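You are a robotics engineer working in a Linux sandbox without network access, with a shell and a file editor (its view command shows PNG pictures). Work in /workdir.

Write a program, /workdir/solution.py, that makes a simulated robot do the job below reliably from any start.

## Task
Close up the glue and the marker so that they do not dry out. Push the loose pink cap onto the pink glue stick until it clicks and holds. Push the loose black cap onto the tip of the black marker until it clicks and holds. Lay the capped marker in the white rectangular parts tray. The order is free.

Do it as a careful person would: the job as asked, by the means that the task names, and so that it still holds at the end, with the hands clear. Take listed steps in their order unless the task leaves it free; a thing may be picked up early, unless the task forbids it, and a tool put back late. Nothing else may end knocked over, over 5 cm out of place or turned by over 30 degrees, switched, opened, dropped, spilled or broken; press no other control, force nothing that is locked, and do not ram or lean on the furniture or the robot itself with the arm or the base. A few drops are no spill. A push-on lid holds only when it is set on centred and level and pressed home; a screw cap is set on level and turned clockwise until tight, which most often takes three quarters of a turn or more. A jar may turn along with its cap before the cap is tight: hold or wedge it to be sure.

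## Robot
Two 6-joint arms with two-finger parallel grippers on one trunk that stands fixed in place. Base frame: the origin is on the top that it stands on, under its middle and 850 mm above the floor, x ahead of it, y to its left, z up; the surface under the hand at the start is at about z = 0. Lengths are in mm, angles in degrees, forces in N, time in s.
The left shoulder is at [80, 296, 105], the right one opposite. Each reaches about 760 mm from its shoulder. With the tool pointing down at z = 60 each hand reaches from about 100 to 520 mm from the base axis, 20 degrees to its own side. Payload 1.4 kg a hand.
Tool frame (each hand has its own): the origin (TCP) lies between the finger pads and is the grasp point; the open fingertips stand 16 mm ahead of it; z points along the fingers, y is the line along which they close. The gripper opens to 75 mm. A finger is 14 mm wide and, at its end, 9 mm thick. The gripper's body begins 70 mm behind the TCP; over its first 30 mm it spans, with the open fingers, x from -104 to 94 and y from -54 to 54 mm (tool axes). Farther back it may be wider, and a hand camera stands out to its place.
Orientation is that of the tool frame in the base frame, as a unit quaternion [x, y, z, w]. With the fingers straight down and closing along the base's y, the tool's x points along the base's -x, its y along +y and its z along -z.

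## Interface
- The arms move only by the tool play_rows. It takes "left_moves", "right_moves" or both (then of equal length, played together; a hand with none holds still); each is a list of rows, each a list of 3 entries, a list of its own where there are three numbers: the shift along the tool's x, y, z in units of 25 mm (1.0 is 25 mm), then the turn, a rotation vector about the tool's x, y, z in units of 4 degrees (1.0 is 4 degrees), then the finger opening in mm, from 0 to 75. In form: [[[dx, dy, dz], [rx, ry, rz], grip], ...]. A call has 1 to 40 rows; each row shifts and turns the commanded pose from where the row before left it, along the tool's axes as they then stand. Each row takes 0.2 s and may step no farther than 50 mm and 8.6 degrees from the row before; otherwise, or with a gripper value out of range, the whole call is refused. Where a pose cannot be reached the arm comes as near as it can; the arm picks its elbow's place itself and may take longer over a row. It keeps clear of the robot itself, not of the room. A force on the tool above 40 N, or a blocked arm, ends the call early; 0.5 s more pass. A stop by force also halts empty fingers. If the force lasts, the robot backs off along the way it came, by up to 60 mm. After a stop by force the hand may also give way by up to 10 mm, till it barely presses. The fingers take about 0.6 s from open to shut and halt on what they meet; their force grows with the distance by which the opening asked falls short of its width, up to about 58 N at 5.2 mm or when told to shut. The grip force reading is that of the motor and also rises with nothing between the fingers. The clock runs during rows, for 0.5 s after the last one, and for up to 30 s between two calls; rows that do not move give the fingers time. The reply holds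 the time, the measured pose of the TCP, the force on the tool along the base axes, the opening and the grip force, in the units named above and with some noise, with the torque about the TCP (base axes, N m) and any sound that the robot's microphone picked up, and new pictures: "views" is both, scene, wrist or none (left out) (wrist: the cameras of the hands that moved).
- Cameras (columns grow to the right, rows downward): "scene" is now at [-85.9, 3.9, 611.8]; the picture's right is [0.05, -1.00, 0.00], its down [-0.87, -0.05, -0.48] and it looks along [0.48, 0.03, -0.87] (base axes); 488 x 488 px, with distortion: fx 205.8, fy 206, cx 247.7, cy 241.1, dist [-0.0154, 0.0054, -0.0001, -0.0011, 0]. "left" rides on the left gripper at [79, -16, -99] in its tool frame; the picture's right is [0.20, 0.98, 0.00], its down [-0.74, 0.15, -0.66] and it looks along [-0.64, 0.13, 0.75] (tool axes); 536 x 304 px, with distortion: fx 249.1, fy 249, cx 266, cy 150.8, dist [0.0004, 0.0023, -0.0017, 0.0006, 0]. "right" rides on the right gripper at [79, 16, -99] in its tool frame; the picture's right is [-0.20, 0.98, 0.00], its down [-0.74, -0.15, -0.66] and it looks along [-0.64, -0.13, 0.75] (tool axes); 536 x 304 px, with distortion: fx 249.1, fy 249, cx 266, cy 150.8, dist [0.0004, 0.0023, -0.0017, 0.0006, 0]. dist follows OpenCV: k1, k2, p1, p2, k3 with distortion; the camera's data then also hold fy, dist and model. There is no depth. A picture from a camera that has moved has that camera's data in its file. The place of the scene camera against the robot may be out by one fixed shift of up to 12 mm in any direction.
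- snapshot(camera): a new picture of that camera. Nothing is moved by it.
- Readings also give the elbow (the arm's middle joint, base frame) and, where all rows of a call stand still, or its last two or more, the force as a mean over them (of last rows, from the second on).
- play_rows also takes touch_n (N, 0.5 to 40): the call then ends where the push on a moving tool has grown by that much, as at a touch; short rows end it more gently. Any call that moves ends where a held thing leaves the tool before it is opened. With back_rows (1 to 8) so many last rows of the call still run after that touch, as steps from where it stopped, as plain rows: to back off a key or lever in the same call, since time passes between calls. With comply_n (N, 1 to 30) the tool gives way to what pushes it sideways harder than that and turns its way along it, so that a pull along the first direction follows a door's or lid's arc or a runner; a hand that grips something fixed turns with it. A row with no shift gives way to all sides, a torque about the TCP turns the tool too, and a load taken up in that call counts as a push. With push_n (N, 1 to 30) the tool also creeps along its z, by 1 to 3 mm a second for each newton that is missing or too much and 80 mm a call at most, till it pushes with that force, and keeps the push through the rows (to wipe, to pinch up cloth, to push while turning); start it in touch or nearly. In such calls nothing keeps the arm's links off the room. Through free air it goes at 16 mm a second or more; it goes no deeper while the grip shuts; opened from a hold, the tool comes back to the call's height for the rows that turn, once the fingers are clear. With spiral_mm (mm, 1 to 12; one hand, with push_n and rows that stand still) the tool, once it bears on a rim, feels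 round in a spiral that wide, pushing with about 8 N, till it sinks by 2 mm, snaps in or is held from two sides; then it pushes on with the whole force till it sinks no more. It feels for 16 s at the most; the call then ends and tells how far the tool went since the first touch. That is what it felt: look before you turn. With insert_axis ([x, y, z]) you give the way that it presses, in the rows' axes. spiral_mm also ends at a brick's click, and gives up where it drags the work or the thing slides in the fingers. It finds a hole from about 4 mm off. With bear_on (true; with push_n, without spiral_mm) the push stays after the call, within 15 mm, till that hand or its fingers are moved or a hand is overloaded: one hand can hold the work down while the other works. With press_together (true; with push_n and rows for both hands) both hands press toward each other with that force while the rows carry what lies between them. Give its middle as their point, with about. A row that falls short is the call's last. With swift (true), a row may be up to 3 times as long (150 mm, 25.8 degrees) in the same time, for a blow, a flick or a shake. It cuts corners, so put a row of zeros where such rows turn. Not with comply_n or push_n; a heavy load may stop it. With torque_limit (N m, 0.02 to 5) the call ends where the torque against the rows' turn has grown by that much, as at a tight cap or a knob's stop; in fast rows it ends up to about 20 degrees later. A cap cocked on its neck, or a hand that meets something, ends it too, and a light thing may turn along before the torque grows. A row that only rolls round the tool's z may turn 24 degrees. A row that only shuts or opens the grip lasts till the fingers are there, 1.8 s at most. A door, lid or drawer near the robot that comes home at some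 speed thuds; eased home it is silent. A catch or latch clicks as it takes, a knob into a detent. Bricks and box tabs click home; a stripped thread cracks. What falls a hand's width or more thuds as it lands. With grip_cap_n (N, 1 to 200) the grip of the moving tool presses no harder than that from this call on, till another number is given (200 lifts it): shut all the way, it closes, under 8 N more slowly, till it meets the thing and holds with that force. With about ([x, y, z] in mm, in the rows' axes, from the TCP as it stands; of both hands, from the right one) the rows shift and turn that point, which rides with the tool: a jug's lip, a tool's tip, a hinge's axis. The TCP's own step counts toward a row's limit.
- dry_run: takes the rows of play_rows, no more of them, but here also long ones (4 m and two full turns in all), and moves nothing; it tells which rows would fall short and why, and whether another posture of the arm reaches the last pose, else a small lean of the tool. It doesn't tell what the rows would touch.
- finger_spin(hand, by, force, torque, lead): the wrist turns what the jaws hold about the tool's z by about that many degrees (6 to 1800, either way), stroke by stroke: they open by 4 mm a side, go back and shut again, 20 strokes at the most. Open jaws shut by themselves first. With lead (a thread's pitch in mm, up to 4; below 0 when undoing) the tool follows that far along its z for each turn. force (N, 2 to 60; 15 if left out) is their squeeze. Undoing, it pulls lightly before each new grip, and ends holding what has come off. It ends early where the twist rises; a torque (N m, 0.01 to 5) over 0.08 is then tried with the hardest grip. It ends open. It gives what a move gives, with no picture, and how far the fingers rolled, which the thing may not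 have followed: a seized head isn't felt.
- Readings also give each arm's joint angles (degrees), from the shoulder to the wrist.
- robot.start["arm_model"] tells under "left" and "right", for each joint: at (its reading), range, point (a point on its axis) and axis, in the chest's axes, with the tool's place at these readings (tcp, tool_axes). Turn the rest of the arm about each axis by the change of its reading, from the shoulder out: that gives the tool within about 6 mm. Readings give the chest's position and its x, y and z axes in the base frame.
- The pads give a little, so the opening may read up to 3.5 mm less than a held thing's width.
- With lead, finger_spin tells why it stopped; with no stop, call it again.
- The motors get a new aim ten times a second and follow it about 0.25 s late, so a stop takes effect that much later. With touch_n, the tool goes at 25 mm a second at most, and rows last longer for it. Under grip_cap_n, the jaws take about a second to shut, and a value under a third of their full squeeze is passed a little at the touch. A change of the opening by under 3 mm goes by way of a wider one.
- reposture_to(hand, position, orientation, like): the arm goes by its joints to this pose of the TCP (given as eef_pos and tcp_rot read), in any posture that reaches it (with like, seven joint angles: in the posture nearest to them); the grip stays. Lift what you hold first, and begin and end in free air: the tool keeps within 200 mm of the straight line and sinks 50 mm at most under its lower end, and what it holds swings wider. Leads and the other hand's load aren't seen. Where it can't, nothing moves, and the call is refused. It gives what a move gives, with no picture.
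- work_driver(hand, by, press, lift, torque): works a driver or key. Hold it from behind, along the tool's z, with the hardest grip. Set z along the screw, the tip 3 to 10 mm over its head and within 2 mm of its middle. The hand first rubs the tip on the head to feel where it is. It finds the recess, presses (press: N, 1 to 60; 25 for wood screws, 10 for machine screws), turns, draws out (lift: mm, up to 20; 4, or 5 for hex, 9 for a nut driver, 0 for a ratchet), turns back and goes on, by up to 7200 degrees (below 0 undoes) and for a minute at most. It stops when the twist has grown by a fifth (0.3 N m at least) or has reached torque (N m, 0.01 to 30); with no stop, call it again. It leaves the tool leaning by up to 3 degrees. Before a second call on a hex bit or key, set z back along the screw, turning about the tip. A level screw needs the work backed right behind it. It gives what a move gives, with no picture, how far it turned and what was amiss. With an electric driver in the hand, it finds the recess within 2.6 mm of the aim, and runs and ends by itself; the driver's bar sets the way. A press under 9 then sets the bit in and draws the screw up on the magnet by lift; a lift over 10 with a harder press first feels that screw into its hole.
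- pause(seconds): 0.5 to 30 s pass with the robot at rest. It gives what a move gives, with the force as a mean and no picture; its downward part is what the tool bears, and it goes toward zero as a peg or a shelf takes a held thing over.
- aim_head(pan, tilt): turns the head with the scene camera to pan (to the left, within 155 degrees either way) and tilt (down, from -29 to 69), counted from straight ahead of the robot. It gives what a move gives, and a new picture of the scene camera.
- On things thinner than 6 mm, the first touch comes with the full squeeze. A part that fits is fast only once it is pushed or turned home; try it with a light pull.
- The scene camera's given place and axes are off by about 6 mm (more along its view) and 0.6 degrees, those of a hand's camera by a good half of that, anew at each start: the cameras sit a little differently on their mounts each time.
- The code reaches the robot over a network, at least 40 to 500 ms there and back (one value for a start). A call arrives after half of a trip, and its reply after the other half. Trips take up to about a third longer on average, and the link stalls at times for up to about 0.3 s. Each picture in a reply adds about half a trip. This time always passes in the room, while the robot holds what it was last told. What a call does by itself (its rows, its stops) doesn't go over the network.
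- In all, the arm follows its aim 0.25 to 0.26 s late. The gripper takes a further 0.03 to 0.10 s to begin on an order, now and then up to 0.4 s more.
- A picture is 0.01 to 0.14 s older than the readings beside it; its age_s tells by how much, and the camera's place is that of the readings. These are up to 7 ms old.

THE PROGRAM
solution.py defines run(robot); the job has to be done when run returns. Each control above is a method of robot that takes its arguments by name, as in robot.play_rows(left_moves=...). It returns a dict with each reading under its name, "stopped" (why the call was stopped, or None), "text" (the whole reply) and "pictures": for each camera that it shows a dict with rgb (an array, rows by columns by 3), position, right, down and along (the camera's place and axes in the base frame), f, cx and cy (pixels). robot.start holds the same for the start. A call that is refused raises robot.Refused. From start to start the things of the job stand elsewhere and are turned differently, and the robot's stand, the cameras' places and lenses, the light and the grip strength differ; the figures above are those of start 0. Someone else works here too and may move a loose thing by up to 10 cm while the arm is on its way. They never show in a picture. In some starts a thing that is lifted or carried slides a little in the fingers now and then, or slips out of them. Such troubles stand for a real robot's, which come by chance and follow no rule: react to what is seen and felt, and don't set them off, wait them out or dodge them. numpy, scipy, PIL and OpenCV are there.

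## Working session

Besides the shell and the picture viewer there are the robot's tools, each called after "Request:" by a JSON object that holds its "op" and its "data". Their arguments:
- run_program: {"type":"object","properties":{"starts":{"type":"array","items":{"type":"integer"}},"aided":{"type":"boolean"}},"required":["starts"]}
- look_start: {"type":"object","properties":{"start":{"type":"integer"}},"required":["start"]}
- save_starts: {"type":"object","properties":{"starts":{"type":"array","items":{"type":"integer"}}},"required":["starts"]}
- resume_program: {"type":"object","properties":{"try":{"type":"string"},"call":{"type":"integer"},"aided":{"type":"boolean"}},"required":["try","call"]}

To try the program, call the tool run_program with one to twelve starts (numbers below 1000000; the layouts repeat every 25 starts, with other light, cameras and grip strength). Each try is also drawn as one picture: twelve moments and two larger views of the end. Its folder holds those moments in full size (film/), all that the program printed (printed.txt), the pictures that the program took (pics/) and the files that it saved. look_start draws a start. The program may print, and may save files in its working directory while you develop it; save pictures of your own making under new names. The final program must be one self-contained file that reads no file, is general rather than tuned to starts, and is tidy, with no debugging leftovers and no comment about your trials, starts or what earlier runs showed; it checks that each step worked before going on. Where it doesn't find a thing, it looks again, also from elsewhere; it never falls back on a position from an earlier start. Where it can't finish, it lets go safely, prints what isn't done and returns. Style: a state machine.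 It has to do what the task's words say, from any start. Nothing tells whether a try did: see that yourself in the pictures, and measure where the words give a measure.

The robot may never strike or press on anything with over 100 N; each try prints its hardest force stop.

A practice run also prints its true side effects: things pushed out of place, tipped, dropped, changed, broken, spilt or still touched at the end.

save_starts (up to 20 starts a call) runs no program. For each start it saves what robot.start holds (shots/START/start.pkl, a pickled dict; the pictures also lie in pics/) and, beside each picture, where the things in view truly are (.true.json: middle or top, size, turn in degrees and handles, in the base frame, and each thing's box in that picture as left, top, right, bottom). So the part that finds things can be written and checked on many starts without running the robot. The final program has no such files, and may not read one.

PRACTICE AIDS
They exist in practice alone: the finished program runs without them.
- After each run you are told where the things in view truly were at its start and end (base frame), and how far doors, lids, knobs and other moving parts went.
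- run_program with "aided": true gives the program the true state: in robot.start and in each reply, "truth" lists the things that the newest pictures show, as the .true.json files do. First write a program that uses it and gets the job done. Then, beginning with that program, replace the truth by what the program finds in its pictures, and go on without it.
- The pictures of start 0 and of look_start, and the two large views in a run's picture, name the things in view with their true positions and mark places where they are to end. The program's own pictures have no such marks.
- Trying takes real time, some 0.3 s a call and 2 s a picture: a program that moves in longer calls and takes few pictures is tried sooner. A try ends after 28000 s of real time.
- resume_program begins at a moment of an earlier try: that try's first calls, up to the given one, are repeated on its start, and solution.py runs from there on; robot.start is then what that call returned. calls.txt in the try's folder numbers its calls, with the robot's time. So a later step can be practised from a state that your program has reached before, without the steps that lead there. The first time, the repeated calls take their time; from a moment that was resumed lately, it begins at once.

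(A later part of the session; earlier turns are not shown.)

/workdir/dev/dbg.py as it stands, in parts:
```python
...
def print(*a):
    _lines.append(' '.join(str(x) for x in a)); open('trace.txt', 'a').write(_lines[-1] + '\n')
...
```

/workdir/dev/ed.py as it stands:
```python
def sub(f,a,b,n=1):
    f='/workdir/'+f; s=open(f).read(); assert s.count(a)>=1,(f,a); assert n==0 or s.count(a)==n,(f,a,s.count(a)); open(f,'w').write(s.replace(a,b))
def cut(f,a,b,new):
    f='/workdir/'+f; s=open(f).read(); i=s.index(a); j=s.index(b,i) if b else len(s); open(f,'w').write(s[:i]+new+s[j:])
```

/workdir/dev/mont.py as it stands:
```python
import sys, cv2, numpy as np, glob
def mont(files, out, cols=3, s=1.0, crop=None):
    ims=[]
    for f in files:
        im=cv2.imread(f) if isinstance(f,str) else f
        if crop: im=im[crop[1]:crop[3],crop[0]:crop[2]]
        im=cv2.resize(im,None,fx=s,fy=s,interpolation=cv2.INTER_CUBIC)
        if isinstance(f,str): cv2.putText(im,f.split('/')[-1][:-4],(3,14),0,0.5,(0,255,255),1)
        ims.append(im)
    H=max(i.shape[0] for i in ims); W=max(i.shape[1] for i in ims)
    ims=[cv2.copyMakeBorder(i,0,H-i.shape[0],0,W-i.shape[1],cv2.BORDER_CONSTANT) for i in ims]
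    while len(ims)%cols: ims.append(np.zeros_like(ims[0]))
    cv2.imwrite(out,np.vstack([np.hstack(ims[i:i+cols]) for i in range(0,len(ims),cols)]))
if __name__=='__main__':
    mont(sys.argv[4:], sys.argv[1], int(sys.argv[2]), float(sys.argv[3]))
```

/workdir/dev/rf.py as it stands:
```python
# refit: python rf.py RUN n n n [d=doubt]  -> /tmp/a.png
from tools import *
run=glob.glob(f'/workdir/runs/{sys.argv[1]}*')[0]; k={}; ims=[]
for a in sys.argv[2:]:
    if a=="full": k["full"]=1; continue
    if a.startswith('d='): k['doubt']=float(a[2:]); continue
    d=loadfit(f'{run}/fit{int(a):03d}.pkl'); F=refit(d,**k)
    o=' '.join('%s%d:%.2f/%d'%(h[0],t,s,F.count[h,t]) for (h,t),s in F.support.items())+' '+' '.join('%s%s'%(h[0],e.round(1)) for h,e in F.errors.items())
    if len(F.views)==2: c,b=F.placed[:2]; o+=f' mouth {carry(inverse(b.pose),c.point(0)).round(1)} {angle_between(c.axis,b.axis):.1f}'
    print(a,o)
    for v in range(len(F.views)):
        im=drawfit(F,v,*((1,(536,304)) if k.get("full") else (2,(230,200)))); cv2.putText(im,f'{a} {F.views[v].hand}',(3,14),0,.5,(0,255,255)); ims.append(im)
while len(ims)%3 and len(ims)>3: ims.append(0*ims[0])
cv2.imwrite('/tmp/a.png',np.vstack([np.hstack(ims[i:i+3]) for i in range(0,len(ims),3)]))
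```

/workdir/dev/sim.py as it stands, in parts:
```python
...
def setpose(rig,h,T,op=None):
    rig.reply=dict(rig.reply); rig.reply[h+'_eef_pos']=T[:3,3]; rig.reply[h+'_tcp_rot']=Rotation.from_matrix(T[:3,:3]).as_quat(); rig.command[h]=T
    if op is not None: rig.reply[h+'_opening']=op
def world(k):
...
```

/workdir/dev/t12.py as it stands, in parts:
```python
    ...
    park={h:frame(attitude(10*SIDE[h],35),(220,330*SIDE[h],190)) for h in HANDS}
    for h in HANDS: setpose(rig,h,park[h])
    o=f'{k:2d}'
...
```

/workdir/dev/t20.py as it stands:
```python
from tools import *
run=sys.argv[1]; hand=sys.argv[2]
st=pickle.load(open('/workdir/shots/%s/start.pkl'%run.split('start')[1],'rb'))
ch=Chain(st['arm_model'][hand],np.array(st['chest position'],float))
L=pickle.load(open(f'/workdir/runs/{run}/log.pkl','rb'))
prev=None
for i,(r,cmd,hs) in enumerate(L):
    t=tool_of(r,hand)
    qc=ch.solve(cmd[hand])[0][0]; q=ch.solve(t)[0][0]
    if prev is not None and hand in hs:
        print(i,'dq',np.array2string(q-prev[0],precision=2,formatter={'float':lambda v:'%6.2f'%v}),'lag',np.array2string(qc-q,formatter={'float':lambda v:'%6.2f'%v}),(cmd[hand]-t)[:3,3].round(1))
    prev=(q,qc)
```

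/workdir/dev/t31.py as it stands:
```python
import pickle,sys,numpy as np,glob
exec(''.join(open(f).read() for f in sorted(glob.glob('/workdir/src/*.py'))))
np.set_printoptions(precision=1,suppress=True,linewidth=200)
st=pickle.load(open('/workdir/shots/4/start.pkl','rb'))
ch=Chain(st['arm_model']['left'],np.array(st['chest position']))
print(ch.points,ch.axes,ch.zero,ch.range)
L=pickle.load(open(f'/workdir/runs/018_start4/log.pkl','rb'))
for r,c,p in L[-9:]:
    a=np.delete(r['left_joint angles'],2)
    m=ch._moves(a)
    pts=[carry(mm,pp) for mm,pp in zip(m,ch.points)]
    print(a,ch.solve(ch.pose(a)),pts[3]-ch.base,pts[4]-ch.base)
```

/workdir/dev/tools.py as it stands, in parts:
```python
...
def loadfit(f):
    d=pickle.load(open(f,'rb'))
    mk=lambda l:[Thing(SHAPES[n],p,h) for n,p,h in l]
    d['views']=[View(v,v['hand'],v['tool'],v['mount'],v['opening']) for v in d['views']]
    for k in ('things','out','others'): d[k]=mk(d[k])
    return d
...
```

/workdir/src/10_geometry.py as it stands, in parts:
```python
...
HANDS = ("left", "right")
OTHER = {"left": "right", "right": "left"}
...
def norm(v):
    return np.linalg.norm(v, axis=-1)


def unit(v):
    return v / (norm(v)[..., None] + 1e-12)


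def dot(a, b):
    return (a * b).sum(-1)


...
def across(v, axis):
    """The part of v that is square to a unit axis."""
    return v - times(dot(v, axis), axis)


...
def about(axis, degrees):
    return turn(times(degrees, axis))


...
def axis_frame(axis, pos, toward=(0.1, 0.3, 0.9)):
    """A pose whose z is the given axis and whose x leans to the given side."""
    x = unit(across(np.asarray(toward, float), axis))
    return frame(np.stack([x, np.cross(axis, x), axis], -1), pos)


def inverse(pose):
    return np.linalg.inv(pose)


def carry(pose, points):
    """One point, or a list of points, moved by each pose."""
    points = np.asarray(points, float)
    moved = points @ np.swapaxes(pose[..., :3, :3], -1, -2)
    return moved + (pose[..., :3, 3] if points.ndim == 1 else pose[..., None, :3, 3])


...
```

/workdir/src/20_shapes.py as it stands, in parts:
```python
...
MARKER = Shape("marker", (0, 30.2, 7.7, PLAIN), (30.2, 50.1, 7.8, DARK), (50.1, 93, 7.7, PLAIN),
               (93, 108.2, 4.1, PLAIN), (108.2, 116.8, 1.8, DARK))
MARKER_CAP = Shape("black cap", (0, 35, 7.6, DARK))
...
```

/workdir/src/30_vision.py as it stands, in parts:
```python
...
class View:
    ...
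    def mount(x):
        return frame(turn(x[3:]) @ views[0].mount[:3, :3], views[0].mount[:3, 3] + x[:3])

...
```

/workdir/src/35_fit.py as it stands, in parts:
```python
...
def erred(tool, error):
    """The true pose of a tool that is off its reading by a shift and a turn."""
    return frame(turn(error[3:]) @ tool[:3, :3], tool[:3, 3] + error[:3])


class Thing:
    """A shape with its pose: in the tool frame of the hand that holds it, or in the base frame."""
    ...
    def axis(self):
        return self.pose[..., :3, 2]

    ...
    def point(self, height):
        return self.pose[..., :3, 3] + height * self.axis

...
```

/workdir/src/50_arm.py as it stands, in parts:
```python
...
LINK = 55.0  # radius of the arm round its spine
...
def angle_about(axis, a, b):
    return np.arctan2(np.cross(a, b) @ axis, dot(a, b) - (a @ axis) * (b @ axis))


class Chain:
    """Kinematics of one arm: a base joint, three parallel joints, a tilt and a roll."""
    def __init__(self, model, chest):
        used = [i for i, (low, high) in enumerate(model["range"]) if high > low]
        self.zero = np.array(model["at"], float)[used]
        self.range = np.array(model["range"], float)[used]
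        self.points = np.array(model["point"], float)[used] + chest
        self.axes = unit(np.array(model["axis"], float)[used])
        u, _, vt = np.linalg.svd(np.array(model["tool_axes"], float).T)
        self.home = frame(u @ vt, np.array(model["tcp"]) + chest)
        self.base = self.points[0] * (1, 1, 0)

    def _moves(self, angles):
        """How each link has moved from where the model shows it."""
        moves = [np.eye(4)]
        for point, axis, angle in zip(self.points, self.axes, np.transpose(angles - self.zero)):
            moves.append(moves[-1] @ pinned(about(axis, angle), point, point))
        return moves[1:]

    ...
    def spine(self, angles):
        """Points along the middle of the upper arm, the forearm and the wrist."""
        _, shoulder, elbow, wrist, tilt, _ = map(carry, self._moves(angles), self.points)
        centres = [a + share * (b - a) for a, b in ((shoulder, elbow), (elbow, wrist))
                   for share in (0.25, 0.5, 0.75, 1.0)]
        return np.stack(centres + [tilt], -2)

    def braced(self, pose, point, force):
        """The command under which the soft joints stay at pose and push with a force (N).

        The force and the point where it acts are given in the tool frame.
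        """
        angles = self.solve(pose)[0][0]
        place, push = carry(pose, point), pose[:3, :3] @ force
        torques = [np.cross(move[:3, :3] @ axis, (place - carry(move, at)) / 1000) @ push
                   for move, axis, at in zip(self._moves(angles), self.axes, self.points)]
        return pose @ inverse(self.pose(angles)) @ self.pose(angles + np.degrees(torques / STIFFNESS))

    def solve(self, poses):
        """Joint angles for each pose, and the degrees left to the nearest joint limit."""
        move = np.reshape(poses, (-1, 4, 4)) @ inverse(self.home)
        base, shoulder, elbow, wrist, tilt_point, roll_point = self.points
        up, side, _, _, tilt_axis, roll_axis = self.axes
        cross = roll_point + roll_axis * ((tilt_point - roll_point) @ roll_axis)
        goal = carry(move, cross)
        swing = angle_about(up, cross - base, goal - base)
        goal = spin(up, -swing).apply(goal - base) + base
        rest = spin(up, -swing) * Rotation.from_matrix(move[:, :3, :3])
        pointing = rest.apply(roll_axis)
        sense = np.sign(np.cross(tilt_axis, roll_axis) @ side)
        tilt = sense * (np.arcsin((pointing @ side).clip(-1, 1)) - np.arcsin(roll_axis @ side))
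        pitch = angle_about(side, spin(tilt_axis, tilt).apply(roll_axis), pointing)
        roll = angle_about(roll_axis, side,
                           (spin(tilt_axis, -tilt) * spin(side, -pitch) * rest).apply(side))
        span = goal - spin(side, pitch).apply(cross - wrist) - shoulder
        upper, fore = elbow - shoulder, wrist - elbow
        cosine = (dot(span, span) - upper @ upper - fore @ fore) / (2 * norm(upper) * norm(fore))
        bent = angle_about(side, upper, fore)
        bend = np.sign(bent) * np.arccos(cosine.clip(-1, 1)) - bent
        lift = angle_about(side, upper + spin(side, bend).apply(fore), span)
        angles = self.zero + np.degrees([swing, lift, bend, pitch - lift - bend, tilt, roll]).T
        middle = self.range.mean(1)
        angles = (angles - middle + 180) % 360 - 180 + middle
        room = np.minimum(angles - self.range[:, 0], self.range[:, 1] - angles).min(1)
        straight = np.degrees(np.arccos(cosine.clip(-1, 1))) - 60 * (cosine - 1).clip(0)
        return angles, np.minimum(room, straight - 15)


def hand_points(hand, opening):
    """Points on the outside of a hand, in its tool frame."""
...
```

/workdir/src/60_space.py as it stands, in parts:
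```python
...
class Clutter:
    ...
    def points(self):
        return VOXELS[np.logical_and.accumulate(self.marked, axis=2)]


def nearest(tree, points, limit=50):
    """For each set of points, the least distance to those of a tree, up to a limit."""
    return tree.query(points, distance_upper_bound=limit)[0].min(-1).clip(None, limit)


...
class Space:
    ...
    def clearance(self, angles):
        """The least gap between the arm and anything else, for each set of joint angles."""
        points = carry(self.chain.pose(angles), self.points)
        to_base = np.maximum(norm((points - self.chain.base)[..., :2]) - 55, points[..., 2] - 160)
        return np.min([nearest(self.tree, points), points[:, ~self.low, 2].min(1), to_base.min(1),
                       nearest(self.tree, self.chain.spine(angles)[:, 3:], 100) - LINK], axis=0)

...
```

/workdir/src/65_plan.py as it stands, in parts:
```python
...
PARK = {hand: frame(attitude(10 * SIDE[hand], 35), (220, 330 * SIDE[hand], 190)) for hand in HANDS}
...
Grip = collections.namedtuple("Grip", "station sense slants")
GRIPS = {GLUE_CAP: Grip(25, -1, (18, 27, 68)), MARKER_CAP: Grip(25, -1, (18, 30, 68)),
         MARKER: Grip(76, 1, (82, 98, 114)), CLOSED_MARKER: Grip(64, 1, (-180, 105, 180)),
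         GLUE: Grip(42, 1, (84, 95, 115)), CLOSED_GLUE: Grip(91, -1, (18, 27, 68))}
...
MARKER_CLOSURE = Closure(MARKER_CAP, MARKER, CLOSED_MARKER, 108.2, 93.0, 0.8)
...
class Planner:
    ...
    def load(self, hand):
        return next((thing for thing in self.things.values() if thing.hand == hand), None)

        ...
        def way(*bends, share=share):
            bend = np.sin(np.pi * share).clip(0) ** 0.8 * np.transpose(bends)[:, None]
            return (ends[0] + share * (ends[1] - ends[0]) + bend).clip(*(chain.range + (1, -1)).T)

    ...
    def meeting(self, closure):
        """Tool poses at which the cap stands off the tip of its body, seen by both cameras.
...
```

View /tmp/a.png

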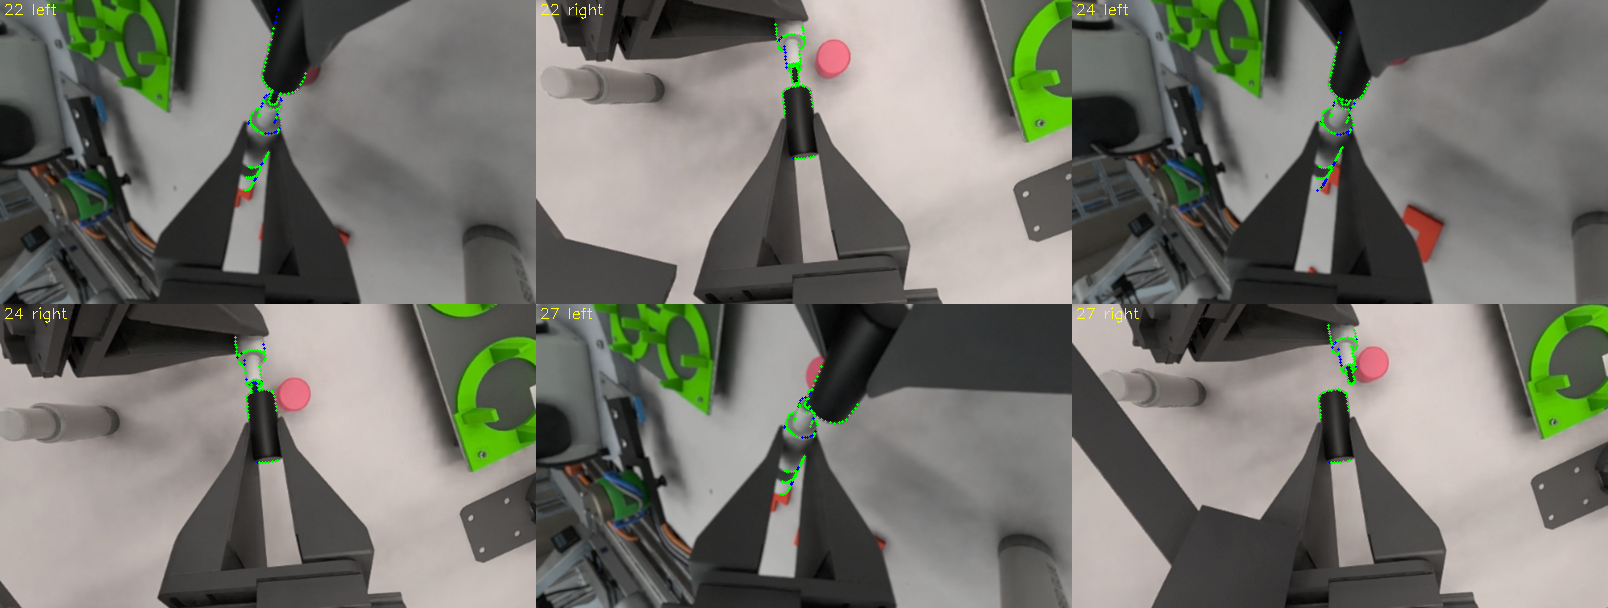

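```bash
cd /workdir/dev; cat > t32.py <<'E'
from tools import *
run=glob.glob(f'/workdir/runs/{sys.argv[1]}*')[0]
st=pickle.load(open('/workdir/shots/%s/start.pkl'%run.split('start')[1],'rb'))
ch={h:Chain(st['arm_model'][h],np.array(st['chest position'],float)) for h in HANDS}
for n in sys.argv[2:]:
    d=loadfit(f'{run}/fit{int(n):03d}.pkl')
    T={v.hand:erred(v.tool,d['out_errors'][v.hand]) for v in d['views']}
    P={v.hand:hand_points(v.hand,v.opening) for v in d['views']}
    W={h:carry(T[h],P[h]) for h in HANDS}
    D=norm(W['left'][:,None]-W['right'][None])
    i,j=np.unravel_index(D.argmin(),D.shape)
    eye={v.hand:carry(inverse(T[OTHER[v.hand]]),carry(T[v.hand],v.mount[:3,3])) for v in d['views']}
    sp={h:ch[h].spine(ch[h].solve(T[h])[0][0]) for h in HANDS}
    print(n,'gap',D.min().round(1),P['left'][i],P['right'][j],'eyes',eye,[ (h,(norm(W[h][:,None]-sp[OTHER[h]][None]).min()-LINK).round()) for h in HANDS],[(t.shape.name,t.axis.round(2),t.point(0).round()) for t in d['out']])
E
python t32.py 018_start9 22 24 30; python t32.py 018_start6 16 45; python t32.py 018_start4 16;  python t20.py 018_start9 right | sed -n 25,52p
```

```text
22 gap 4.1 [ 96. -16. -84.] [ 12. -18. -66.] eyes {'left': array([ 22.6 , -30.74, -67.75]), 'right': array([  66.58,  -87.6 , -109.23])} [('left', np.float64(43.0)), ('right', np.float64(73.0))] [('black cap', array([-0.59,  0.  , -0.81]), array([14., -0., 27.])), ('marker', array([ 0.92,  0.01, -0.39]), array([-71.,  -1.,  43.]))]
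24 gap 4.0 [ 96.   2. -84.] [ -7.33 -36.   -66.  ] eyes {'left': array([ 16.71, -29.81, -75.72]), 'right': array([  53.91,  -85.5 , -107.47])} [('left', np.float64(32.0)), ('right', np.float64(63.0))] [('black cap', array([-0.61,  0.  , -0.79]), array([14., -0., 26.])), ('marker', array([ 0.92,  0.02, -0.39]), array([-70.,  -2.,  42.]))]
30 gap 4.2 [ 79.   2. -84.] [  7.   -34.05 -62.  ] eyes {'left': array([ 17.35, -28.82, -75.42]), 'right': array([  53.16,  -83.91, -108.65])} [('left', np.float64(31.0)), ('right', np.float64(62.0))] [('black cap', array([-0.62,  0.  , -0.79]), array([14., -0., 26.])), ('marker', array([ 0.92,  0.  , -0.39]), array([-70.,  -0.,  42.]))]
16 gap 21.3 [ 96.   2. -84.] [ 12. -54. -66.] eyes {'left': array([ 58.51, -60.12, -62.98]), 'right': array([109.06, -94.16, -64.2 ])} [('left', np.float64(71.0)), ('right', np.float64(114.0))] [('black cap', array([-0.43, -0.  , -0.9 ]), array([11., -0., 25.])), ('marker', array([ 0.99,  0.01, -0.11]), array([-79.,  -1.,  21.]))]
45 gap 16.9 [ 96.   2. -84.] [ 12. -54. -66.] eyes {'left': array([ 47.93, -59.36, -73.85]), 'right': array([ 93.14, -98.08, -68.36])} [('left', np.float64(52.0)), ('right', np.float64(107.0))] [('black cap', array([-0.47, -0.01, -0.88]), array([11., -0., 25.])), ('marker', array([ 0.99,  0.01, -0.12]), array([-78.,  -1.,  22.]))]
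16 gap 14.0 [ 96.   2. -84.] [ 12. -54. -66.] eyes {'left': array([ 48.39, -53.36, -76.51]), 'right': array([ 84.58, -89.27, -74.45])} [('left', np.float64(53.0)), ('right', np.float64(102.0))] [('black cap', array([-0.43, -0.01, -0.9 ]), array([12.,  0., 27.])), ('marker', array([ 0.99,  0.01, -0.16]), array([-73.,  -1.,  20.]))]
35 dq [ -0.41  -0.04   0.20  -0.30   0.05  -0.57] lag [ -0.07   0.01  -0.11  -0.24  -0.04  -0.38] [0.6 1.3 0.1]
36 dq [ -0.27  -0.04   0.39  -0.60  -0.04  -0.81] lag [ -0.18   0.06  -0.30  -0.14  -0.13  -0.12] [1.  1.3 0.6]
37 dq [ -0.35  -0.01   0.02  -0.11  -0.04  -0.61] lag [ -0.23   0.20  -0.39  -0.11  -0.05   0.25] [1.4 1.1 0.5]
38 dq [ -0.24   0.34  -0.21   0.27   0.08  -0.02] lag [ -0.23   0.10  -0.21  -0.46   0.25   0.31] [2.2 1.3 0.7]
39 dq [ -0.35   0.37  -0.48   0.32  -0.02  -0.30] lag [ -0.30   0.11  -0.30  -0.70   0.51   0.26] [3.4 2.2 1.4]
40 dq [ -0.19   0.39  -0.51   0.38  -0.03  -0.25] lag [ -0.46   0.07  -0.28  -1.09   0.92   0.14] [5.4 2.8 2.3]
41 dq [ -0.14  -0.02  -0.02   0.19   0.22  -0.55] lag [ -0.57   0.23  -0.37  -1.55   1.27   0.32] [7.1 4.  2.4]
42 dq [ -0.17   0.75  -0.53   0.58   0.67  -0.12] lag [ -0.59   0.12  -0.38  -2.03   1.22   0.61] [7.5 5.3 2.7]
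43 dq [ -0.08   0.34  -0.29   0.27   0.31   0.04] lag [ -0.69   0.37  -0.59  -2.10   1.61   0.84] [9.  5.7 3. ]
44 dq [ -0.10   0.83  -0.69   0.73   0.65   0.09] lag [ -0.76   0.22  -0.46  -2.57   1.60   1.11] [9.6 6.2 3. ]
45 dq [ -0.08   0.87  -0.91   1.09   0.34   0.60] lag [ -0.84   0.17  -0.22  -3.22   1.91   1.14] [10.8  6.7  2.5]
46 dq [  1.19   1.63  -1.78   1.80   0.60   4.41] lag [ -0.21   0.10  -0.32  -2.84   2.47  -0.30] [9.  9.4 4.1]
47 dq [  0.57   0.20   0.02   0.34   0.54  -0.51] lag [ -0.12  -0.24  -0.29  -2.97   2.44  -1.29] [ 8.7 10.8  5.4]
48 dq [  0.07  -0.40   0.14  -0.07  -0.05  -0.88] lag [ -0.08  -0.21  -0.41  -3.03   2.40  -1.42] [ 8.6 11.7  5.6]
49 dq [  0.06   0.34  -3.57   4.32  -4.49  -0.21] lag [ -0.02  -0.28  -0.36  -4.07   2.78  -1.14] [10.4 15.1  5.3]
50 dq [  0.12   0.03  -0.01  -0.41   0.01   0.26] lag [ -0.20  -0.36  -0.30  -4.96   3.13  -1.36] [12.7 17.2  5.8]
51 dq [ -0.12   0.00  -0.06  -0.31  -0.04   0.02] lag [ -0.24  -0.44  -0.18  -5.52   3.52  -1.59] [14.2 18.4  6.5]
52 dq [  0.75  -0.75  -0.08  -2.40   0.23  -0.64] lag [ -0.01  -0.32  -0.34  -2.56   2.90  -0.87] [9.  9.7 7.5]
53 dq [  0.14  -0.05  -0.28   0.35   0.52  -0.39] lag [  0.08  -0.05  -0.48   0.24   1.73   0.40] [3.7 0.8 5.8]
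54 dq [  0.19   0.11  -0.56   2.39  -0.11   0.91] lag [ -0.03   0.09  -0.04   0.57   0.61   0.66] [ 1.  -2.4  1.4]
55 dq [ -0.58  -4.58   6.85  -3.88  -0.00  -2.19] lag [ -0.09  -0.26   0.14  -0.25  -0.20  -0.40] [0.1 0.3 0.1]
56 dq [ -0.05  -0.41   0.50  -1.03  -0.48  -1.18] lag [ -0.17  -0.19  -0.19  -0.04  -0.55  -0.33] [-0.2  0.8  0.4]
57 dq [ -0.07   0.65   0.01  -0.65  -0.11   0.05] lag [  0.03   0.05  -0.36   0.21  -0.27   0.07] [-0.5  1.   0.7]
58 dq [ -0.45   0.47  -0.58   0.39  -0.25  -0.05] lag [  0.11   0.09  -0.15  -0.01  -0.03   0.26] [-0.4  0.9  0.1]
59 dq [ -0.14   0.12   0.13  -0.32   0.02  -0.15] lag [  0.07   0.06   0.07  -0.18   0.23   0.28] [ 0.2  0.3 -0.1]
60 dq [ -0.26  -0.02   0.59  -0.65   0.13  -0.03] lag [  0.10   0.14  -0.29   0.20   0.42   0.23] [0.6 0.6 1.4]
61 dq [ -0.27   0.12  -0.14   0.31   0.03  -0.55] lag [ -0.01   0.01  -0.18  -0.28   0.64   0.34] [1.9 1.2 1.8]
62 dq [ -0.19   0.03  -0.04  -0.02   0.07  -0.43] lag [ -0.16   0.07  -0.21  -0.55   0.85   0.28] [3.3 1.8 1.9]
```

```bash
cd /workdir; ls runs/018_start9/film runs/018_start9/pics | head -80 | tr '\n' ' '; python - <<'E'
import cv2,glob
fs=sorted(glob.glob('/workdir/runs/018_start9/film/*'))
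im=cv2.imread(fs[6]); print(im.shape)
h,w=im.shape[:2]
c=im[int(h*.3):int(h*.7),int(w*.35):int(w*.85)]
im2=cv2.imread(fs[1]); c2=im2[int(h*.3):int(h*.7),int(w*.2):int(w*.7)]
import numpy as np
o=np.hstack([c,c2]); o=(255*(o/255)**.6).astype('uint8')
cv2.imwrite('/tmp/a.png',cv2.resize(o,None,fx=1400/o.shape[1],fy=1400/o.shape[1],interpolation=cv2.INTER_CUBIC))
E
```

```text
runs/018_start9/film: 00_0s.png 01_24s.png 02_35s.png 03_60s.png 04_85s.png 05_129s.png 06_158s.png 07_178s.png 08_212s.png 09_245s.png 10_273s.png 11_298s.png  runs/018_start9/pics: 000_left.json 000_left.png 000_right.json 000_right.png 000_scene.json 000_scene.png 002_left.json 002_left.png 003_right.json 003_right.png 005_left.json 005_left.png 007_right.json 007_right.png 009_scene.json 009_scene.png 012_left.json 012_left.png 016_left.json 016_left.png 021_left.json 021_left.png 024_left.json 024_left.png 029_right.json 029_right.png 033_right.json 033_right.png 037_right.json 037_right.png 040_right.json 040_right.png 045_left.json 045_left.png 047_right.json 047_right.png 052_left.json 052_left.png 053_right.json 053_right.png 057_left.json 057_left.png 058_right.json 058_right.png 063_left.json 063_left.png 064_right.json 064_right.png 067_left.json 067_left.png 068_right.json 068_right.png 077_left.json 077_left.png 078_right.json 078_right.png 087_left.json 087_left.png 088_right.json 088_right.png 093_left.json 093_left.png 094_right.json 094_right.png 098_left.json (400, 640, 3)
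```

View /tmp/a.png

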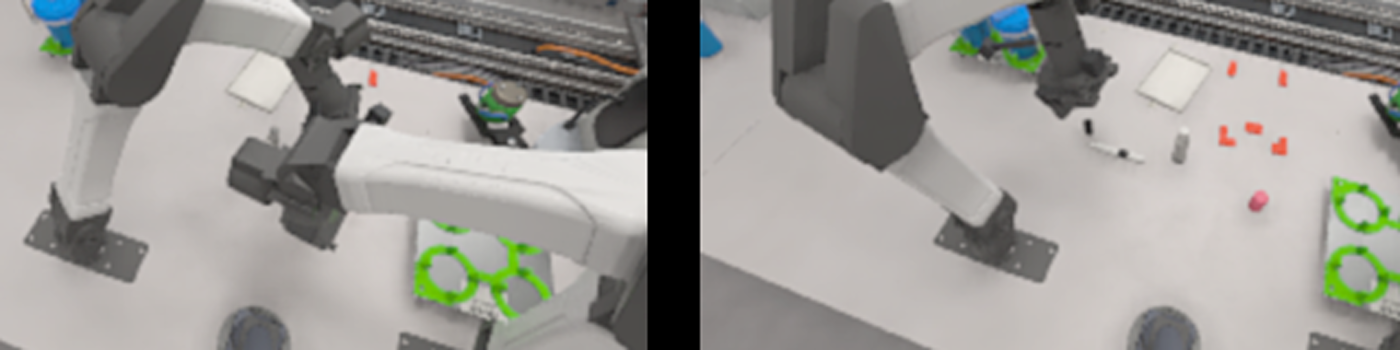

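```bash
cd /workdir/dev; cat > t33.py <<'E'
from tools import *
run=glob.glob(f'/workdir/runs/{sys.argv[1]}*')[0]
for n in range(int(sys.argv[2]),int(sys.argv[3])+1):
    d=loadfit(f'{run}/fit{int(n):03d}.pkl')
    if len(d['views'])<2: continue
    o=f'{n}'
    for err,things in ((d['errors'],d['things']),(d['out_errors'],d['out'])):
        T={v.hand:erred(v.tool,err[v.hand]) for v in d['views']}
        c,b=[Thing(t.shape,T[t.hand]@t.pose) if t.hand else t for t in things]
        B=axis_frame(b.axis,b.point(0),-T['left'][:3,2])
        o+=f"  {carry(inverse(B),c.point(0)).round(1)} tilt {np.degrees(B[:3,:3].T@c.axis)[:2].round(1)}"
    c,b=d['out']
    print(o,'cap',c.point(0).round(1),np.degrees(c.axis[1]).round(1),'tip',b.point(108).round(1))
E
python t33.py 018_start6 12 46; python rf.py 018_start6 14 15 16
```

```text
12  [  1.3   0.4 142.9] tilt [-0.1 -0. ]  [  1.4   1.4 142.8] tilt [ 0.8 -0.8] cap [11.3 -0.2 25.7] 0.2 tip [28.   0.5 11.2]
13  [  0.5   0.3 130.4] tilt [-0.2 -0. ]  [  0.6   1.4 130.9] tilt [ 0.  -0.3] cap [11.4 -0.2 25.6] 0.2 tip [28.3  0.4 10.4]
14  [  0.   -0.1 122.5] tilt [-0.1  0.1]  [ -0.3   0.5 122.8] tilt [ 0.  -0.4] cap [11.5 -0.2 25.5] 0.1 tip [28.2  0.4 10.5]
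15  [  1.2  -0.3 112.6] tilt [0.  0.2]  [  1.    0.2 112.3] tilt [ 2.1 -1.9] cap [11.7  0.  24.8] -0.0 tip [29.1  0.3  9.5]
16  [ -0.2   0.4 106.7] tilt [ 0.1 -0.2]  [  0.5   2.  108.3] tilt [-0.4 -0.7] cap [11.4 -0.1 25.1] -0.0 tip [28.7  0.3  9.9]
17  [ -0.8  -0.3 117.2] tilt [-1.4  1.3]  [ -0.2  -3.  113.9] tilt [-2.2  3.1] cap [11.7 -0.1 25.1] -0.2 tip [29.4  0.2  9.1]
18  [ -0.4  -0.2 123. ] tilt [-0.3 -0.2]  [ -1.4  -0.1 124.5] tilt [-0.4  0.5] cap [11.3 -0.2 25.6] -0.0 tip [28.3  0.4 10.4]
19  [ -0.    0.3 113. ] tilt [-0.1 -0. ]  [ -0.7   1.7 113.3] tilt [ 0.5 -1.3] cap [11.5 -0.1 25.3] -0.1 tip [29.3  0.3  9.2]
20  [  0.    0.5 107. ] tilt [ 0.5 -0.3]  [  0.2   1.6 108. ] tilt [ 0.2 -0.2] cap [11.5 -0.1 25.3] -0.2 tip [28.7  0.2  9.8]
21  [ -0.7  -0.9 117.4] tilt [-1.9  1.4]  [  0.3  -2.7 115.2] tilt [-2.3  2.1] cap [11.6 -0.1 25.2] -0.2 tip [29.   0.3  9.6]
22  [  0.5  -0.5 122.4] tilt [-0.3  0.3]  [  0.4  -1.5 123.2] tilt [-0.6  0.9] cap [11.4 -0.1 25.5] -0.1 tip [28.3  0.4 10.4]
23  [ -0.1  -0.  123. ] tilt [0.3 0. ]  [ -0.4   0.5 124. ] tilt [0.5 0.3] cap [11.3 -0.2 25.8] -0.1 tip [28.2  0.4 10.5]
24  [  0.9   0.1 112.5] tilt [-0.1 -0. ]  [ -0.    1.4 112. ] tilt [ 1.3 -1.8] cap [11.7  0.  24.9] -0.2 tip [29.   0.3  9.5]
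25  [  0.1   0.2 107.2] tilt [ 0.7 -0.3]  [  0.8   1.2 108.2] tilt [-0.3  0.2] cap [11.5 -0.1 25.2] -0.3 tip [28.8  0.2  9.7]
26  [ -1.7  -0.3 117.2] tilt [-1.3  1.2]  [ -1.3  -2.7 114.6] tilt [-1.5  1.8] cap [11.6 -0.1 25.3] -0.3 tip [29.2  0.2  9.3]
27  [  0.2  -0.3 123.1] tilt [-0.3  0. ]  [  0.1  -0.1 124.2] tilt [-0.6  0.7] cap [11.4 -0.2 25.6] -0.1 tip [28.4  0.3 10.2]
28  [  0.1   0.1 113.2] tilt [ 0.2 -0. ]  [ -0.7   0.9 114. ] tilt [ 0.2 -0.2] cap [11.5 -0.1 25.5] -0.3 tip [29.2  0.3  9.3]
29  [ -0.    0.1 107.3] tilt [ 0.6 -0.4]  [ -0.2   1.4 108. ] tilt [ 0.8 -0.7] cap [11.5 -0.1 25.4] -0.4 tip [28.8  0.1  9.7]
30  [ -1.5   0.3 118.1] tilt [-1.5  1.2]  [ -0.3  -2.2 115.2] tilt [-1.6  1.2] cap [11.6 -0.1 25.3] -0.4 tip [29.1  0.2  9.3]
31  [ -0.4  -0.5 122.6] tilt [0.2 0.2]  [ -0.4  -0.5 124.5] tilt [0.5 0.8] cap [11.3 -0.2 25.7] -0.2 tip [28.3  0.4 10.3]
32  [  0.4   0.3 113.2] tilt [-0.2  0. ]  [ -0.    1.3 113.5] tilt [ 1.  -1.7] cap [11.5 -0.1 25.2] -0.2 tip [29.2  0.3  9.3]
33  [ -0.1  -0.4 107.1] tilt [ 0.5 -0.2]  [ -0.5   1.5 107.9] tilt [ 0.  -0.6] cap [11.5 -0.1 25.2] -0.3 tip [28.7  0.2  9.9]
34  [ -1.1  -1.1 160.1] tilt [ 1.  -0.2]  [-21.1 -18.9 135.4] tilt [ 6.5 -1.2] cap [11.2 -0.2 25.5] -0.0 tip [28.2  0.3 10.7]
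35  [ -0.3  -0.5 143. ] tilt [-0.2  0.1]  [  5.5  -6.8 149.2] tilt [-0.7  2.5] cap [11.3 -0.1 25.3] -0.1 tip [28.1  0.3 10.9]
36  [  0.2   0.5 133.6] tilt [-0.1 -0.1]  [ -1.9   3.2 131.9] tilt [-0.8  1.2] cap [11.4 -0.1 25.4] -0.1 tip [28.4  0.3 10.4]
37  [  0.5   0.3 131.1] tilt [-0.2 -0.3]  [ -0.2   0.9 131.6] tilt [-0.7  0. ] cap [11.4 -0.2 25.6] -0.0 tip [28.4  0.2 10.2]
38  [  0.2  -0.4 123. ] tilt [ 0.1 -0. ]  [ -0.   -0.4 123.6] tilt [ 0.3 -0.2] cap [11.3 -0.2 25.7] 0.1 tip [28.4  0.3 10.2]
39  [ -0.4   0.  111.5] tilt [-0.1 -0. ]  [ -0.7   1.6 111.5] tilt [ 2.8 -3.1] cap [11.6 -0.  24.7] 0.1 tip [28.8  0.3  9.7]
40  [  0.2   0.1 106.4] tilt [ 0.8 -0.3]  [  0.1   1.9 108.3] tilt [-0.2 -1.1] cap [11.4 -0.1 24.9] 0.1 tip [28.5  0.2  9.9]
41  [ -1.3  -0.1 118.9] tilt [-1.1  0.5]  [ -0.1  -3.  115.7] tilt [-2.2  2.8] cap [11.6 -0.1 25. ] -0.1 tip [28.8  0.3  9.8]
42  [  0.1  -0.3 122.7] tilt [0.1 0.3]  [ -0.1  -0.3 125.1] tilt [-0.1  1.2] cap [11.3 -0.2 25.6] 0.1 tip [28.2  0.3 10.4]
43  [  0.1  -0.3 113. ] tilt [0.2 0.1]  [ -0.3   0.4 112.9] tilt [ 0.8 -0.1] cap [11.5 -0.1 25.4] -0.2 tip [28.7  0.3  9.9]
44  [  0.5  -0.9 102.8] tilt [-0.6  0.5]  [ -0.4   0.3 102.3] tilt [-1.9  1. ] cap [11.4 -0.2 25.6] -0.3 tip [28.5  0.1  9.9]
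45  [ 0.   0.4 97.9] tilt [0.1 0.1]  [-0.2  0.2 98.9] tilt [ 0.7 -0. ] cap [11.5 -0.1 25.5] -0.5 tip [28.9  0.   9.2]
46  [-0.   1.  96.6] tilt [ 0.8 -1. ]  [-0.3  0.1 92.8] tilt [ 0.3 -0.2] cap [12.5  0.1 24.5] -0.4 tip [29.4 -0.   8.7]
14 l1:0.83/100 r0:0.97/29 r1:0.79/67 l0:0.96/24 l[-8.5 16.1  6.2  1.4 -1.3  1.5] r[  8.5 -16.1  -6.1  -2.1   1.8  -2.7] mouth [ -0.3   0.5 122.8] 0.4
15 l1:0.84/81 r0:1.00/31 r1:0.85/58 l0:0.72/21 l[-8.4 15.6  6.2  1.5 -1.5  1.5] r[  8.4 -15.6  -6.2  -2.1   1.9  -2.5] mouth [  1.    0.2 112.3] 2.9
16 l1:0.89/74 r0:0.97/29 r1:0.90/57 l0:0.74/23 l[-7.8 15.   5.9  1.3 -1.5  1.3] r[  7.8 -15.   -5.9  -1.8   1.9  -2.2] mouth [  0.5   2.  108.3] 0.8
```

View /tmp/a.png

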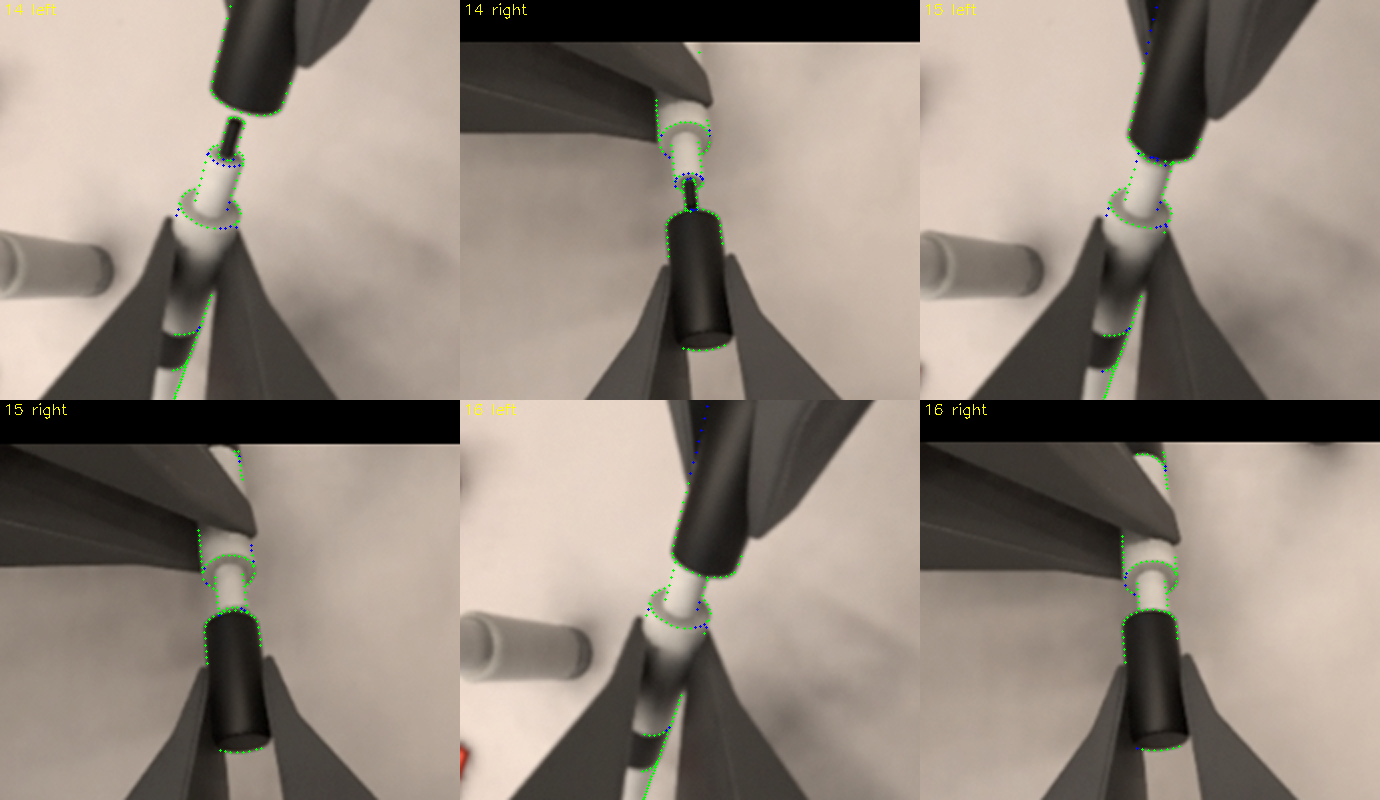

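```bash
cd /workdir/dev; cp -r ../src ../bak/src_018b; python - <<'E'
from ed import *
sub('src/50_arm.py','''        return angles, np.minimum(room, straight - 15)
''','''        return angles, np.min([room, straight - 15, self.outreach(angles) / 3], axis=0)
''')
sub('src/50_arm.py','''    def braced(self''','''    def outreach(self, angles):
        """How far the wrist is out from the zone over the base where the arm loses its way."""
        moves = self._moves(angles)
        outward = moves[0][..., :3, :3] @ unit(across(self.crossing - self.base, Z))
        return dot(carry(moves[4], self.crossing) - self.base, outward) - 35

    def braced(self''')
sub('src/50_arm.py','''        self.base = self.points[0] * (1, 1, 0)
''','''        self.base = self.points[0] * (1, 1, 0)
        self.crossing = self.points[4] - across(self.points[4] - self.points[5], self.axes[5])
''')
sub('src/50_arm.py','''        base, shoulder, elbow, wrist, tilt_point, roll_point = self.points
''','''        base, shoulder, elbow, wrist, _, _ = self.points
''')
sub('src/50_arm.py','''        cross = roll_point + roll_axis * ((tilt_point - roll_point) @ roll_axis)
        goal = carry(move, cross)
        swing = angle_about(up, cross - base, goal - base)
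''','''        goal = carry(move, self.crossing)
        swing = angle_about(up, self.crossing - base, goal - base)
''')
sub('src/50_arm.py','apply(cross - wrist)','apply(self.crossing - wrist)')
sub('src/60_space.py','''                       nearest(self.tree, self.chain.spine(angles)[:, 3:], 100) - LINK], axis=0)''','''                       nearest(self.tree, self.chain.spine(angles)[:, 3:], 100) - LINK,
                       self.chain.outreach(angles)], axis=0)''')
E
cat > t34.py <<'E'
from sim import *
rig,things,P,S,T=world(int(sys.argv[1]))
for h in HANDS: setpose(rig,h,PARK[h],15)
def held(sh,h,slant):
    st,sense,_=GRIPS[sh]; end=about(Y,slant)@Z; ax=sense*end
    depth=8 if sh is MARKER_CAP else 19-sh.radius
    things[sh]=Thing(sh,axis_frame(ax,depth*Z-st*ax,-Z),h)
for ms in map(int,sys.argv[2].split(',')):
    o=f'{ms:4d}'
    for cs in map(int,sys.argv[3].split(',')):
        held(MARKER,'left',ms); held(MARKER_CAP,'right',cs)
        p=P.meeting(MARKER_CLOSURE); o+=f' {p.margin:5.2f}'
    print(o,flush=True)
E
export OMP_NUM_THREADS=1; python t31.py 2>/dev/null | tail -9 | cut -c1-150; time (python t34.py 0 60,70,80,90 0,10,20,30,45,60,75,90 > /tmp/o1 & python t34.py 0 100,110,120,130 0,10,20,30,45,60,75,90 > /tmp/o2; wait); cat /tmp/o1 /tmp/o2
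```

```text
[-10.3 -43.7 120.1  68.4  89.7  -0.1] (array([[-10.3, -43.7, 120.1,  68.4,  89.7,  -0.1]]), array([19.6])) [ 60.5  11.  411.8] [134.3  24.4 374.1]
[ 35.  -61.9 113.6  78.1  65.7  16.4] (array([[-146. ,  -42.6,  115.5,  157. ,  115. , -164.3]]), array([-69.])) [-47.5  33.2 428.2] [ 19.8 -13.9 411.
[ 29.4 -60.2 110.1  86.3  63.   15.8] (array([[-150.7,  -40.8,  112.2,  152.4,  117.1, -164.3]]), array([-64.4])) [-52.7  29.7 439.9] [ 16.8  -9.5 413
[ 29.7 -59.9 109.3  87.5  63.6  16.8] (array([[-150.4,  -40.3,  111.4,  152. ,  116.5, -163.3]]), array([-64.])) [-53.5  30.5 442.4] [ 15.5  -8.9 415.
[ 35.8 -60.1 109.2  87.   68.   22.4] (array([[-144.3,  -40. ,  111.4,  152.6,  112.1, -157.7]]), array([-64.6])) [-51.2  36.9 442.3] [ 13.5  -9.8 416
[ 38.5 -60.  108.8  87.4  70.   24.8] (array([[-141.6,  -39.7,  111. ,  152.5,  110.1, -155.3]]), array([-64.5])) [-50.1  39.8 443.5] [ 12.3  -9.9 417
[ 38.6 -59.9 108.4  88.   70.2  24.8] (array([[-141.5,  -39.4,  110.6,  152.3,  109.8, -155.3]]), array([-64.3])) [-50.6  40.4 444.6] [ 11.6  -9.3 418
[ 45.4 -59.9 108.4  87.7  74.8  30.4] (array([[-134.7,  -39.4,  110.6,  152.6,  105.2, -149.7]]), array([-64.6])) [-45.5  46.1 444.6] [ 10.5 -10.7 418
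[ 47.6 -60.1 108.4  87.7  76.5  32.7] (array([[-132.5,  -39.3,  110.7,  152.6,  103.5, -147.4]]), array([-64.6])) [-44.5  48.7 444.3] [  9.3 -10.3 418Traceback (most recent call last):
  File "/workdir/dev/t34.py", line 12, in <module>
    p=P.meeting(MARKER_CLOSURE); o+=f' {p.margin:5.2f}'
  File "sol", line 1318, in meeting
  File "sol", line 1115, in search
  File "sol", line 1318, in <lambda>
  File "sol", line 1298, in meetings
  File "sol", line 1299, in <genexpr>
  File "sol", line 96, in inverse
    ainv = _umath_linalg.inv(a, signature=signature)
    raise LinAlgError("Singular matrix")
numpy.linalg.LinAlgError: Singular matrix
Traceback (most recent call last):
  File "/workdir/dev/t34.py", line 12, in <module>
    p=P.meeting(MARKER_CLOSURE); o+=f' {p.margin:5.2f}'
  File "sol", line 1318, in meeting
  File "sol", line 1115, in search
  File "sol", line 1318, in <lambda>
  File "sol", line 1298, in meetings
  File "sol", line 1299, in <genexpr>
  File "sol", line 96, in inverse
numpy.linalg.LinAlgError: Singular matrix

real	0m4.627s
user	0m8.087s
sys	0m0.262s
```

```bash
cd /workdir/dev; export OMP_NUM_THREADS=1; time (python t34.py 0 60,70,80,90 1,10,20,30,45,60,75,90 > /tmp/o1 & python t34.py 0 100,110,120,130 1,10,20,30,45,60,75,90 > /tmp/o2; wait); echo "      1     10    20    30    45    60   75    90"; cat /tmp/o1 /tmp/o2
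```

```text
      1     10    20    30    45    60   75    90
  60  1.00  1.00  1.00  1.00  1.00  1.00  0.98  0.65
  70  1.00  1.00  1.00  1.00  1.00  1.00  0.83  0.77
  80  1.00  1.00  1.00  1.00  1.00  1.00  0.85  0.66
  90  0.87  0.88  0.92  0.91  1.00  0.99  0.65  0.57
 100  0.60  0.61  0.63  0.78  0.68  0.37  0.34  0.31
 110  0.27  0.31  0.43  0.49  0.39  0.18  0.08  0.07
 120  0.16  0.20  0.26  0.09 -0.00 -0.00  0.07  0.04
 130  0.15  0.11  0.01  0.02 -0.02  0.13 -0.00  0.15
real	3m53.298s
user	6m35.404s
sys	0m13.719s
```

```bash
cd /workdir/dev; export OMP_NUM_THREADS=1; python - <<'E'
from ed import *
sub('src/65_plan.py','Grip(76, 1, (82, 98, 114))','Grip(76, 1, (62, 84, 104))')
E
sed -i 's/for h in HANDS: setpose(rig,h,park\[h\])/for h in HANDS: setpose(rig,h,park[h])/' t12.py
time (python t12.py 0 12 > /tmp/o1 & python t12.py 12 25 > /tmp/o2; wait); cat /tmp/o1 /tmp/o2
```

```text
 0 | 0.93 - - | 1.00 - | J 0.88 ~ ~ ~ | L 0.90 ~ - | 1.00 - | G 1.00 - ~ 27
 1 | 0.90 - - | 0.97 - | J 0.82 ~ ~ ~ | L 0.93 ~ - | 1.00 - | G 1.00 - ~ 27
 2 | 0.84 - - | 1.00 - | J 0.63 - - ~ | L 0.95 ~ - | 1.00 - | G 1.00 - ~ 24
 3 | 0.93 - - | 1.00 - | J 0.88 - - ~ | L 0.93 - - | 1.00 ~ | G 1.00 - ~ 23
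 4 | 0.93 - - | 1.00 - | J 0.68 - - ~ | L 0.89 ~ - | 1.00 - | G 1.00 - ~ 31
 5 | 0.93 - - | 0.94 - | J 0.94 - - ~ | L 0.94 ~ - | 1.00 ~ | G 1.00 - ~ 43
 6 | 0.93 - - | 1.00 - | J 0.88 ~ ~ ~ | L 0.92 ~ - | 1.00 ~ | G 1.00 - ~ 38
 7 | 0.93 - - | 1.00 - | J 0.89 ~ - ~ | L 0.93 - - | 1.00 ~ | G 1.00 - ~ 29
 8 | 0.90 - - | 0.97 - | J 0.80 ~ - ~ | L 0.94 ~ - | 1.00 - | G 1.00 - ~ 37
 9 | 0.90 - - | 0.97 - | J 0.83 - - ~ | L 0.95 - - | 1.00 - | G 1.00 - ~ 30
10 | 0.93 - - | 1.00 - | J 0.88 - - ~ | L 0.92 - - | 0.94 ~ | G 0.91 ~ ~ 31
11 | 0.93 - - | 1.00 - | J 0.88 - - ~ | L 0.89 - - | 1.00 ~ | G 1.00 - ~ 33
12 | 0.93 - - | 1.00 - | J 0.88 - - ~ | L 0.94 - - | 0.97 ~ | G 1.00 ~ - 27
13 | 0.93 - - | 1.00 - | J 0.88 - - ~ | L 0.87 - - | 1.00 - | G 1.00 - ~ 20
14 | 0.93 - - | 1.00 - | J 0.89 ~ - ~ | L 0.91 - - | 1.00 ~ | G 1.00 ~ ~ 22
15 | 0.93 - - | 1.00 - | J 0.88 ~ - ~ | L 0.93 - - | 1.00 ~ | G 1.00 - ~ 25
16 | 0.90 - - | 0.97 - | J 0.83 - - ~ | L 0.95 - - | 1.00 ~ | G 1.00 ~ ~ 37
17 | 0.71 - - | 1.00 ~ | J 0.58 - - ~ | L 0.95 ~ - | 1.00 ~ | G 1.00 - ~ 52
18 | 0.93 - - | 1.00 - | J 0.88 - - - | L 0.88 ~ - | 1.00 ~ | G 1.00 ~ ~ 35
19 | 0.93 - - | 1.00 - | J 0.71 - ~ ~ | L 0.95 - - | 0.97 - | G 1.00 - - 29
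20 | 0.93 - - | 1.00 - | J 0.89 - - ~ | L 0.91 - - | 0.59 - | G 1.00 ~ - 24
21 | 0.93 - - | 1.00 - | J 0.88 ~ - ~ | L 0.94 - - | 1.00 - | G 1.00 - ~ 29
22 | 0.93 - - | 1.00 - | J 0.88 - - ~ | L 0.90 - - | 0.99 ~ | G 1.00 ~ ~ 32
23 | 0.93 - - | 1.00 - | J 0.88 - - ~ | L 0.89 - - | 1.00 ~ | G 1.00 - ~ 42
24 | 0.93 - - | 1.00 - | J 0.88 - - - | L 0.84 ~ - | 1.00 - | G 1.00 - ~ 26
real	7m17.584s
user	13m51.740s
sys	0m2.275s
```

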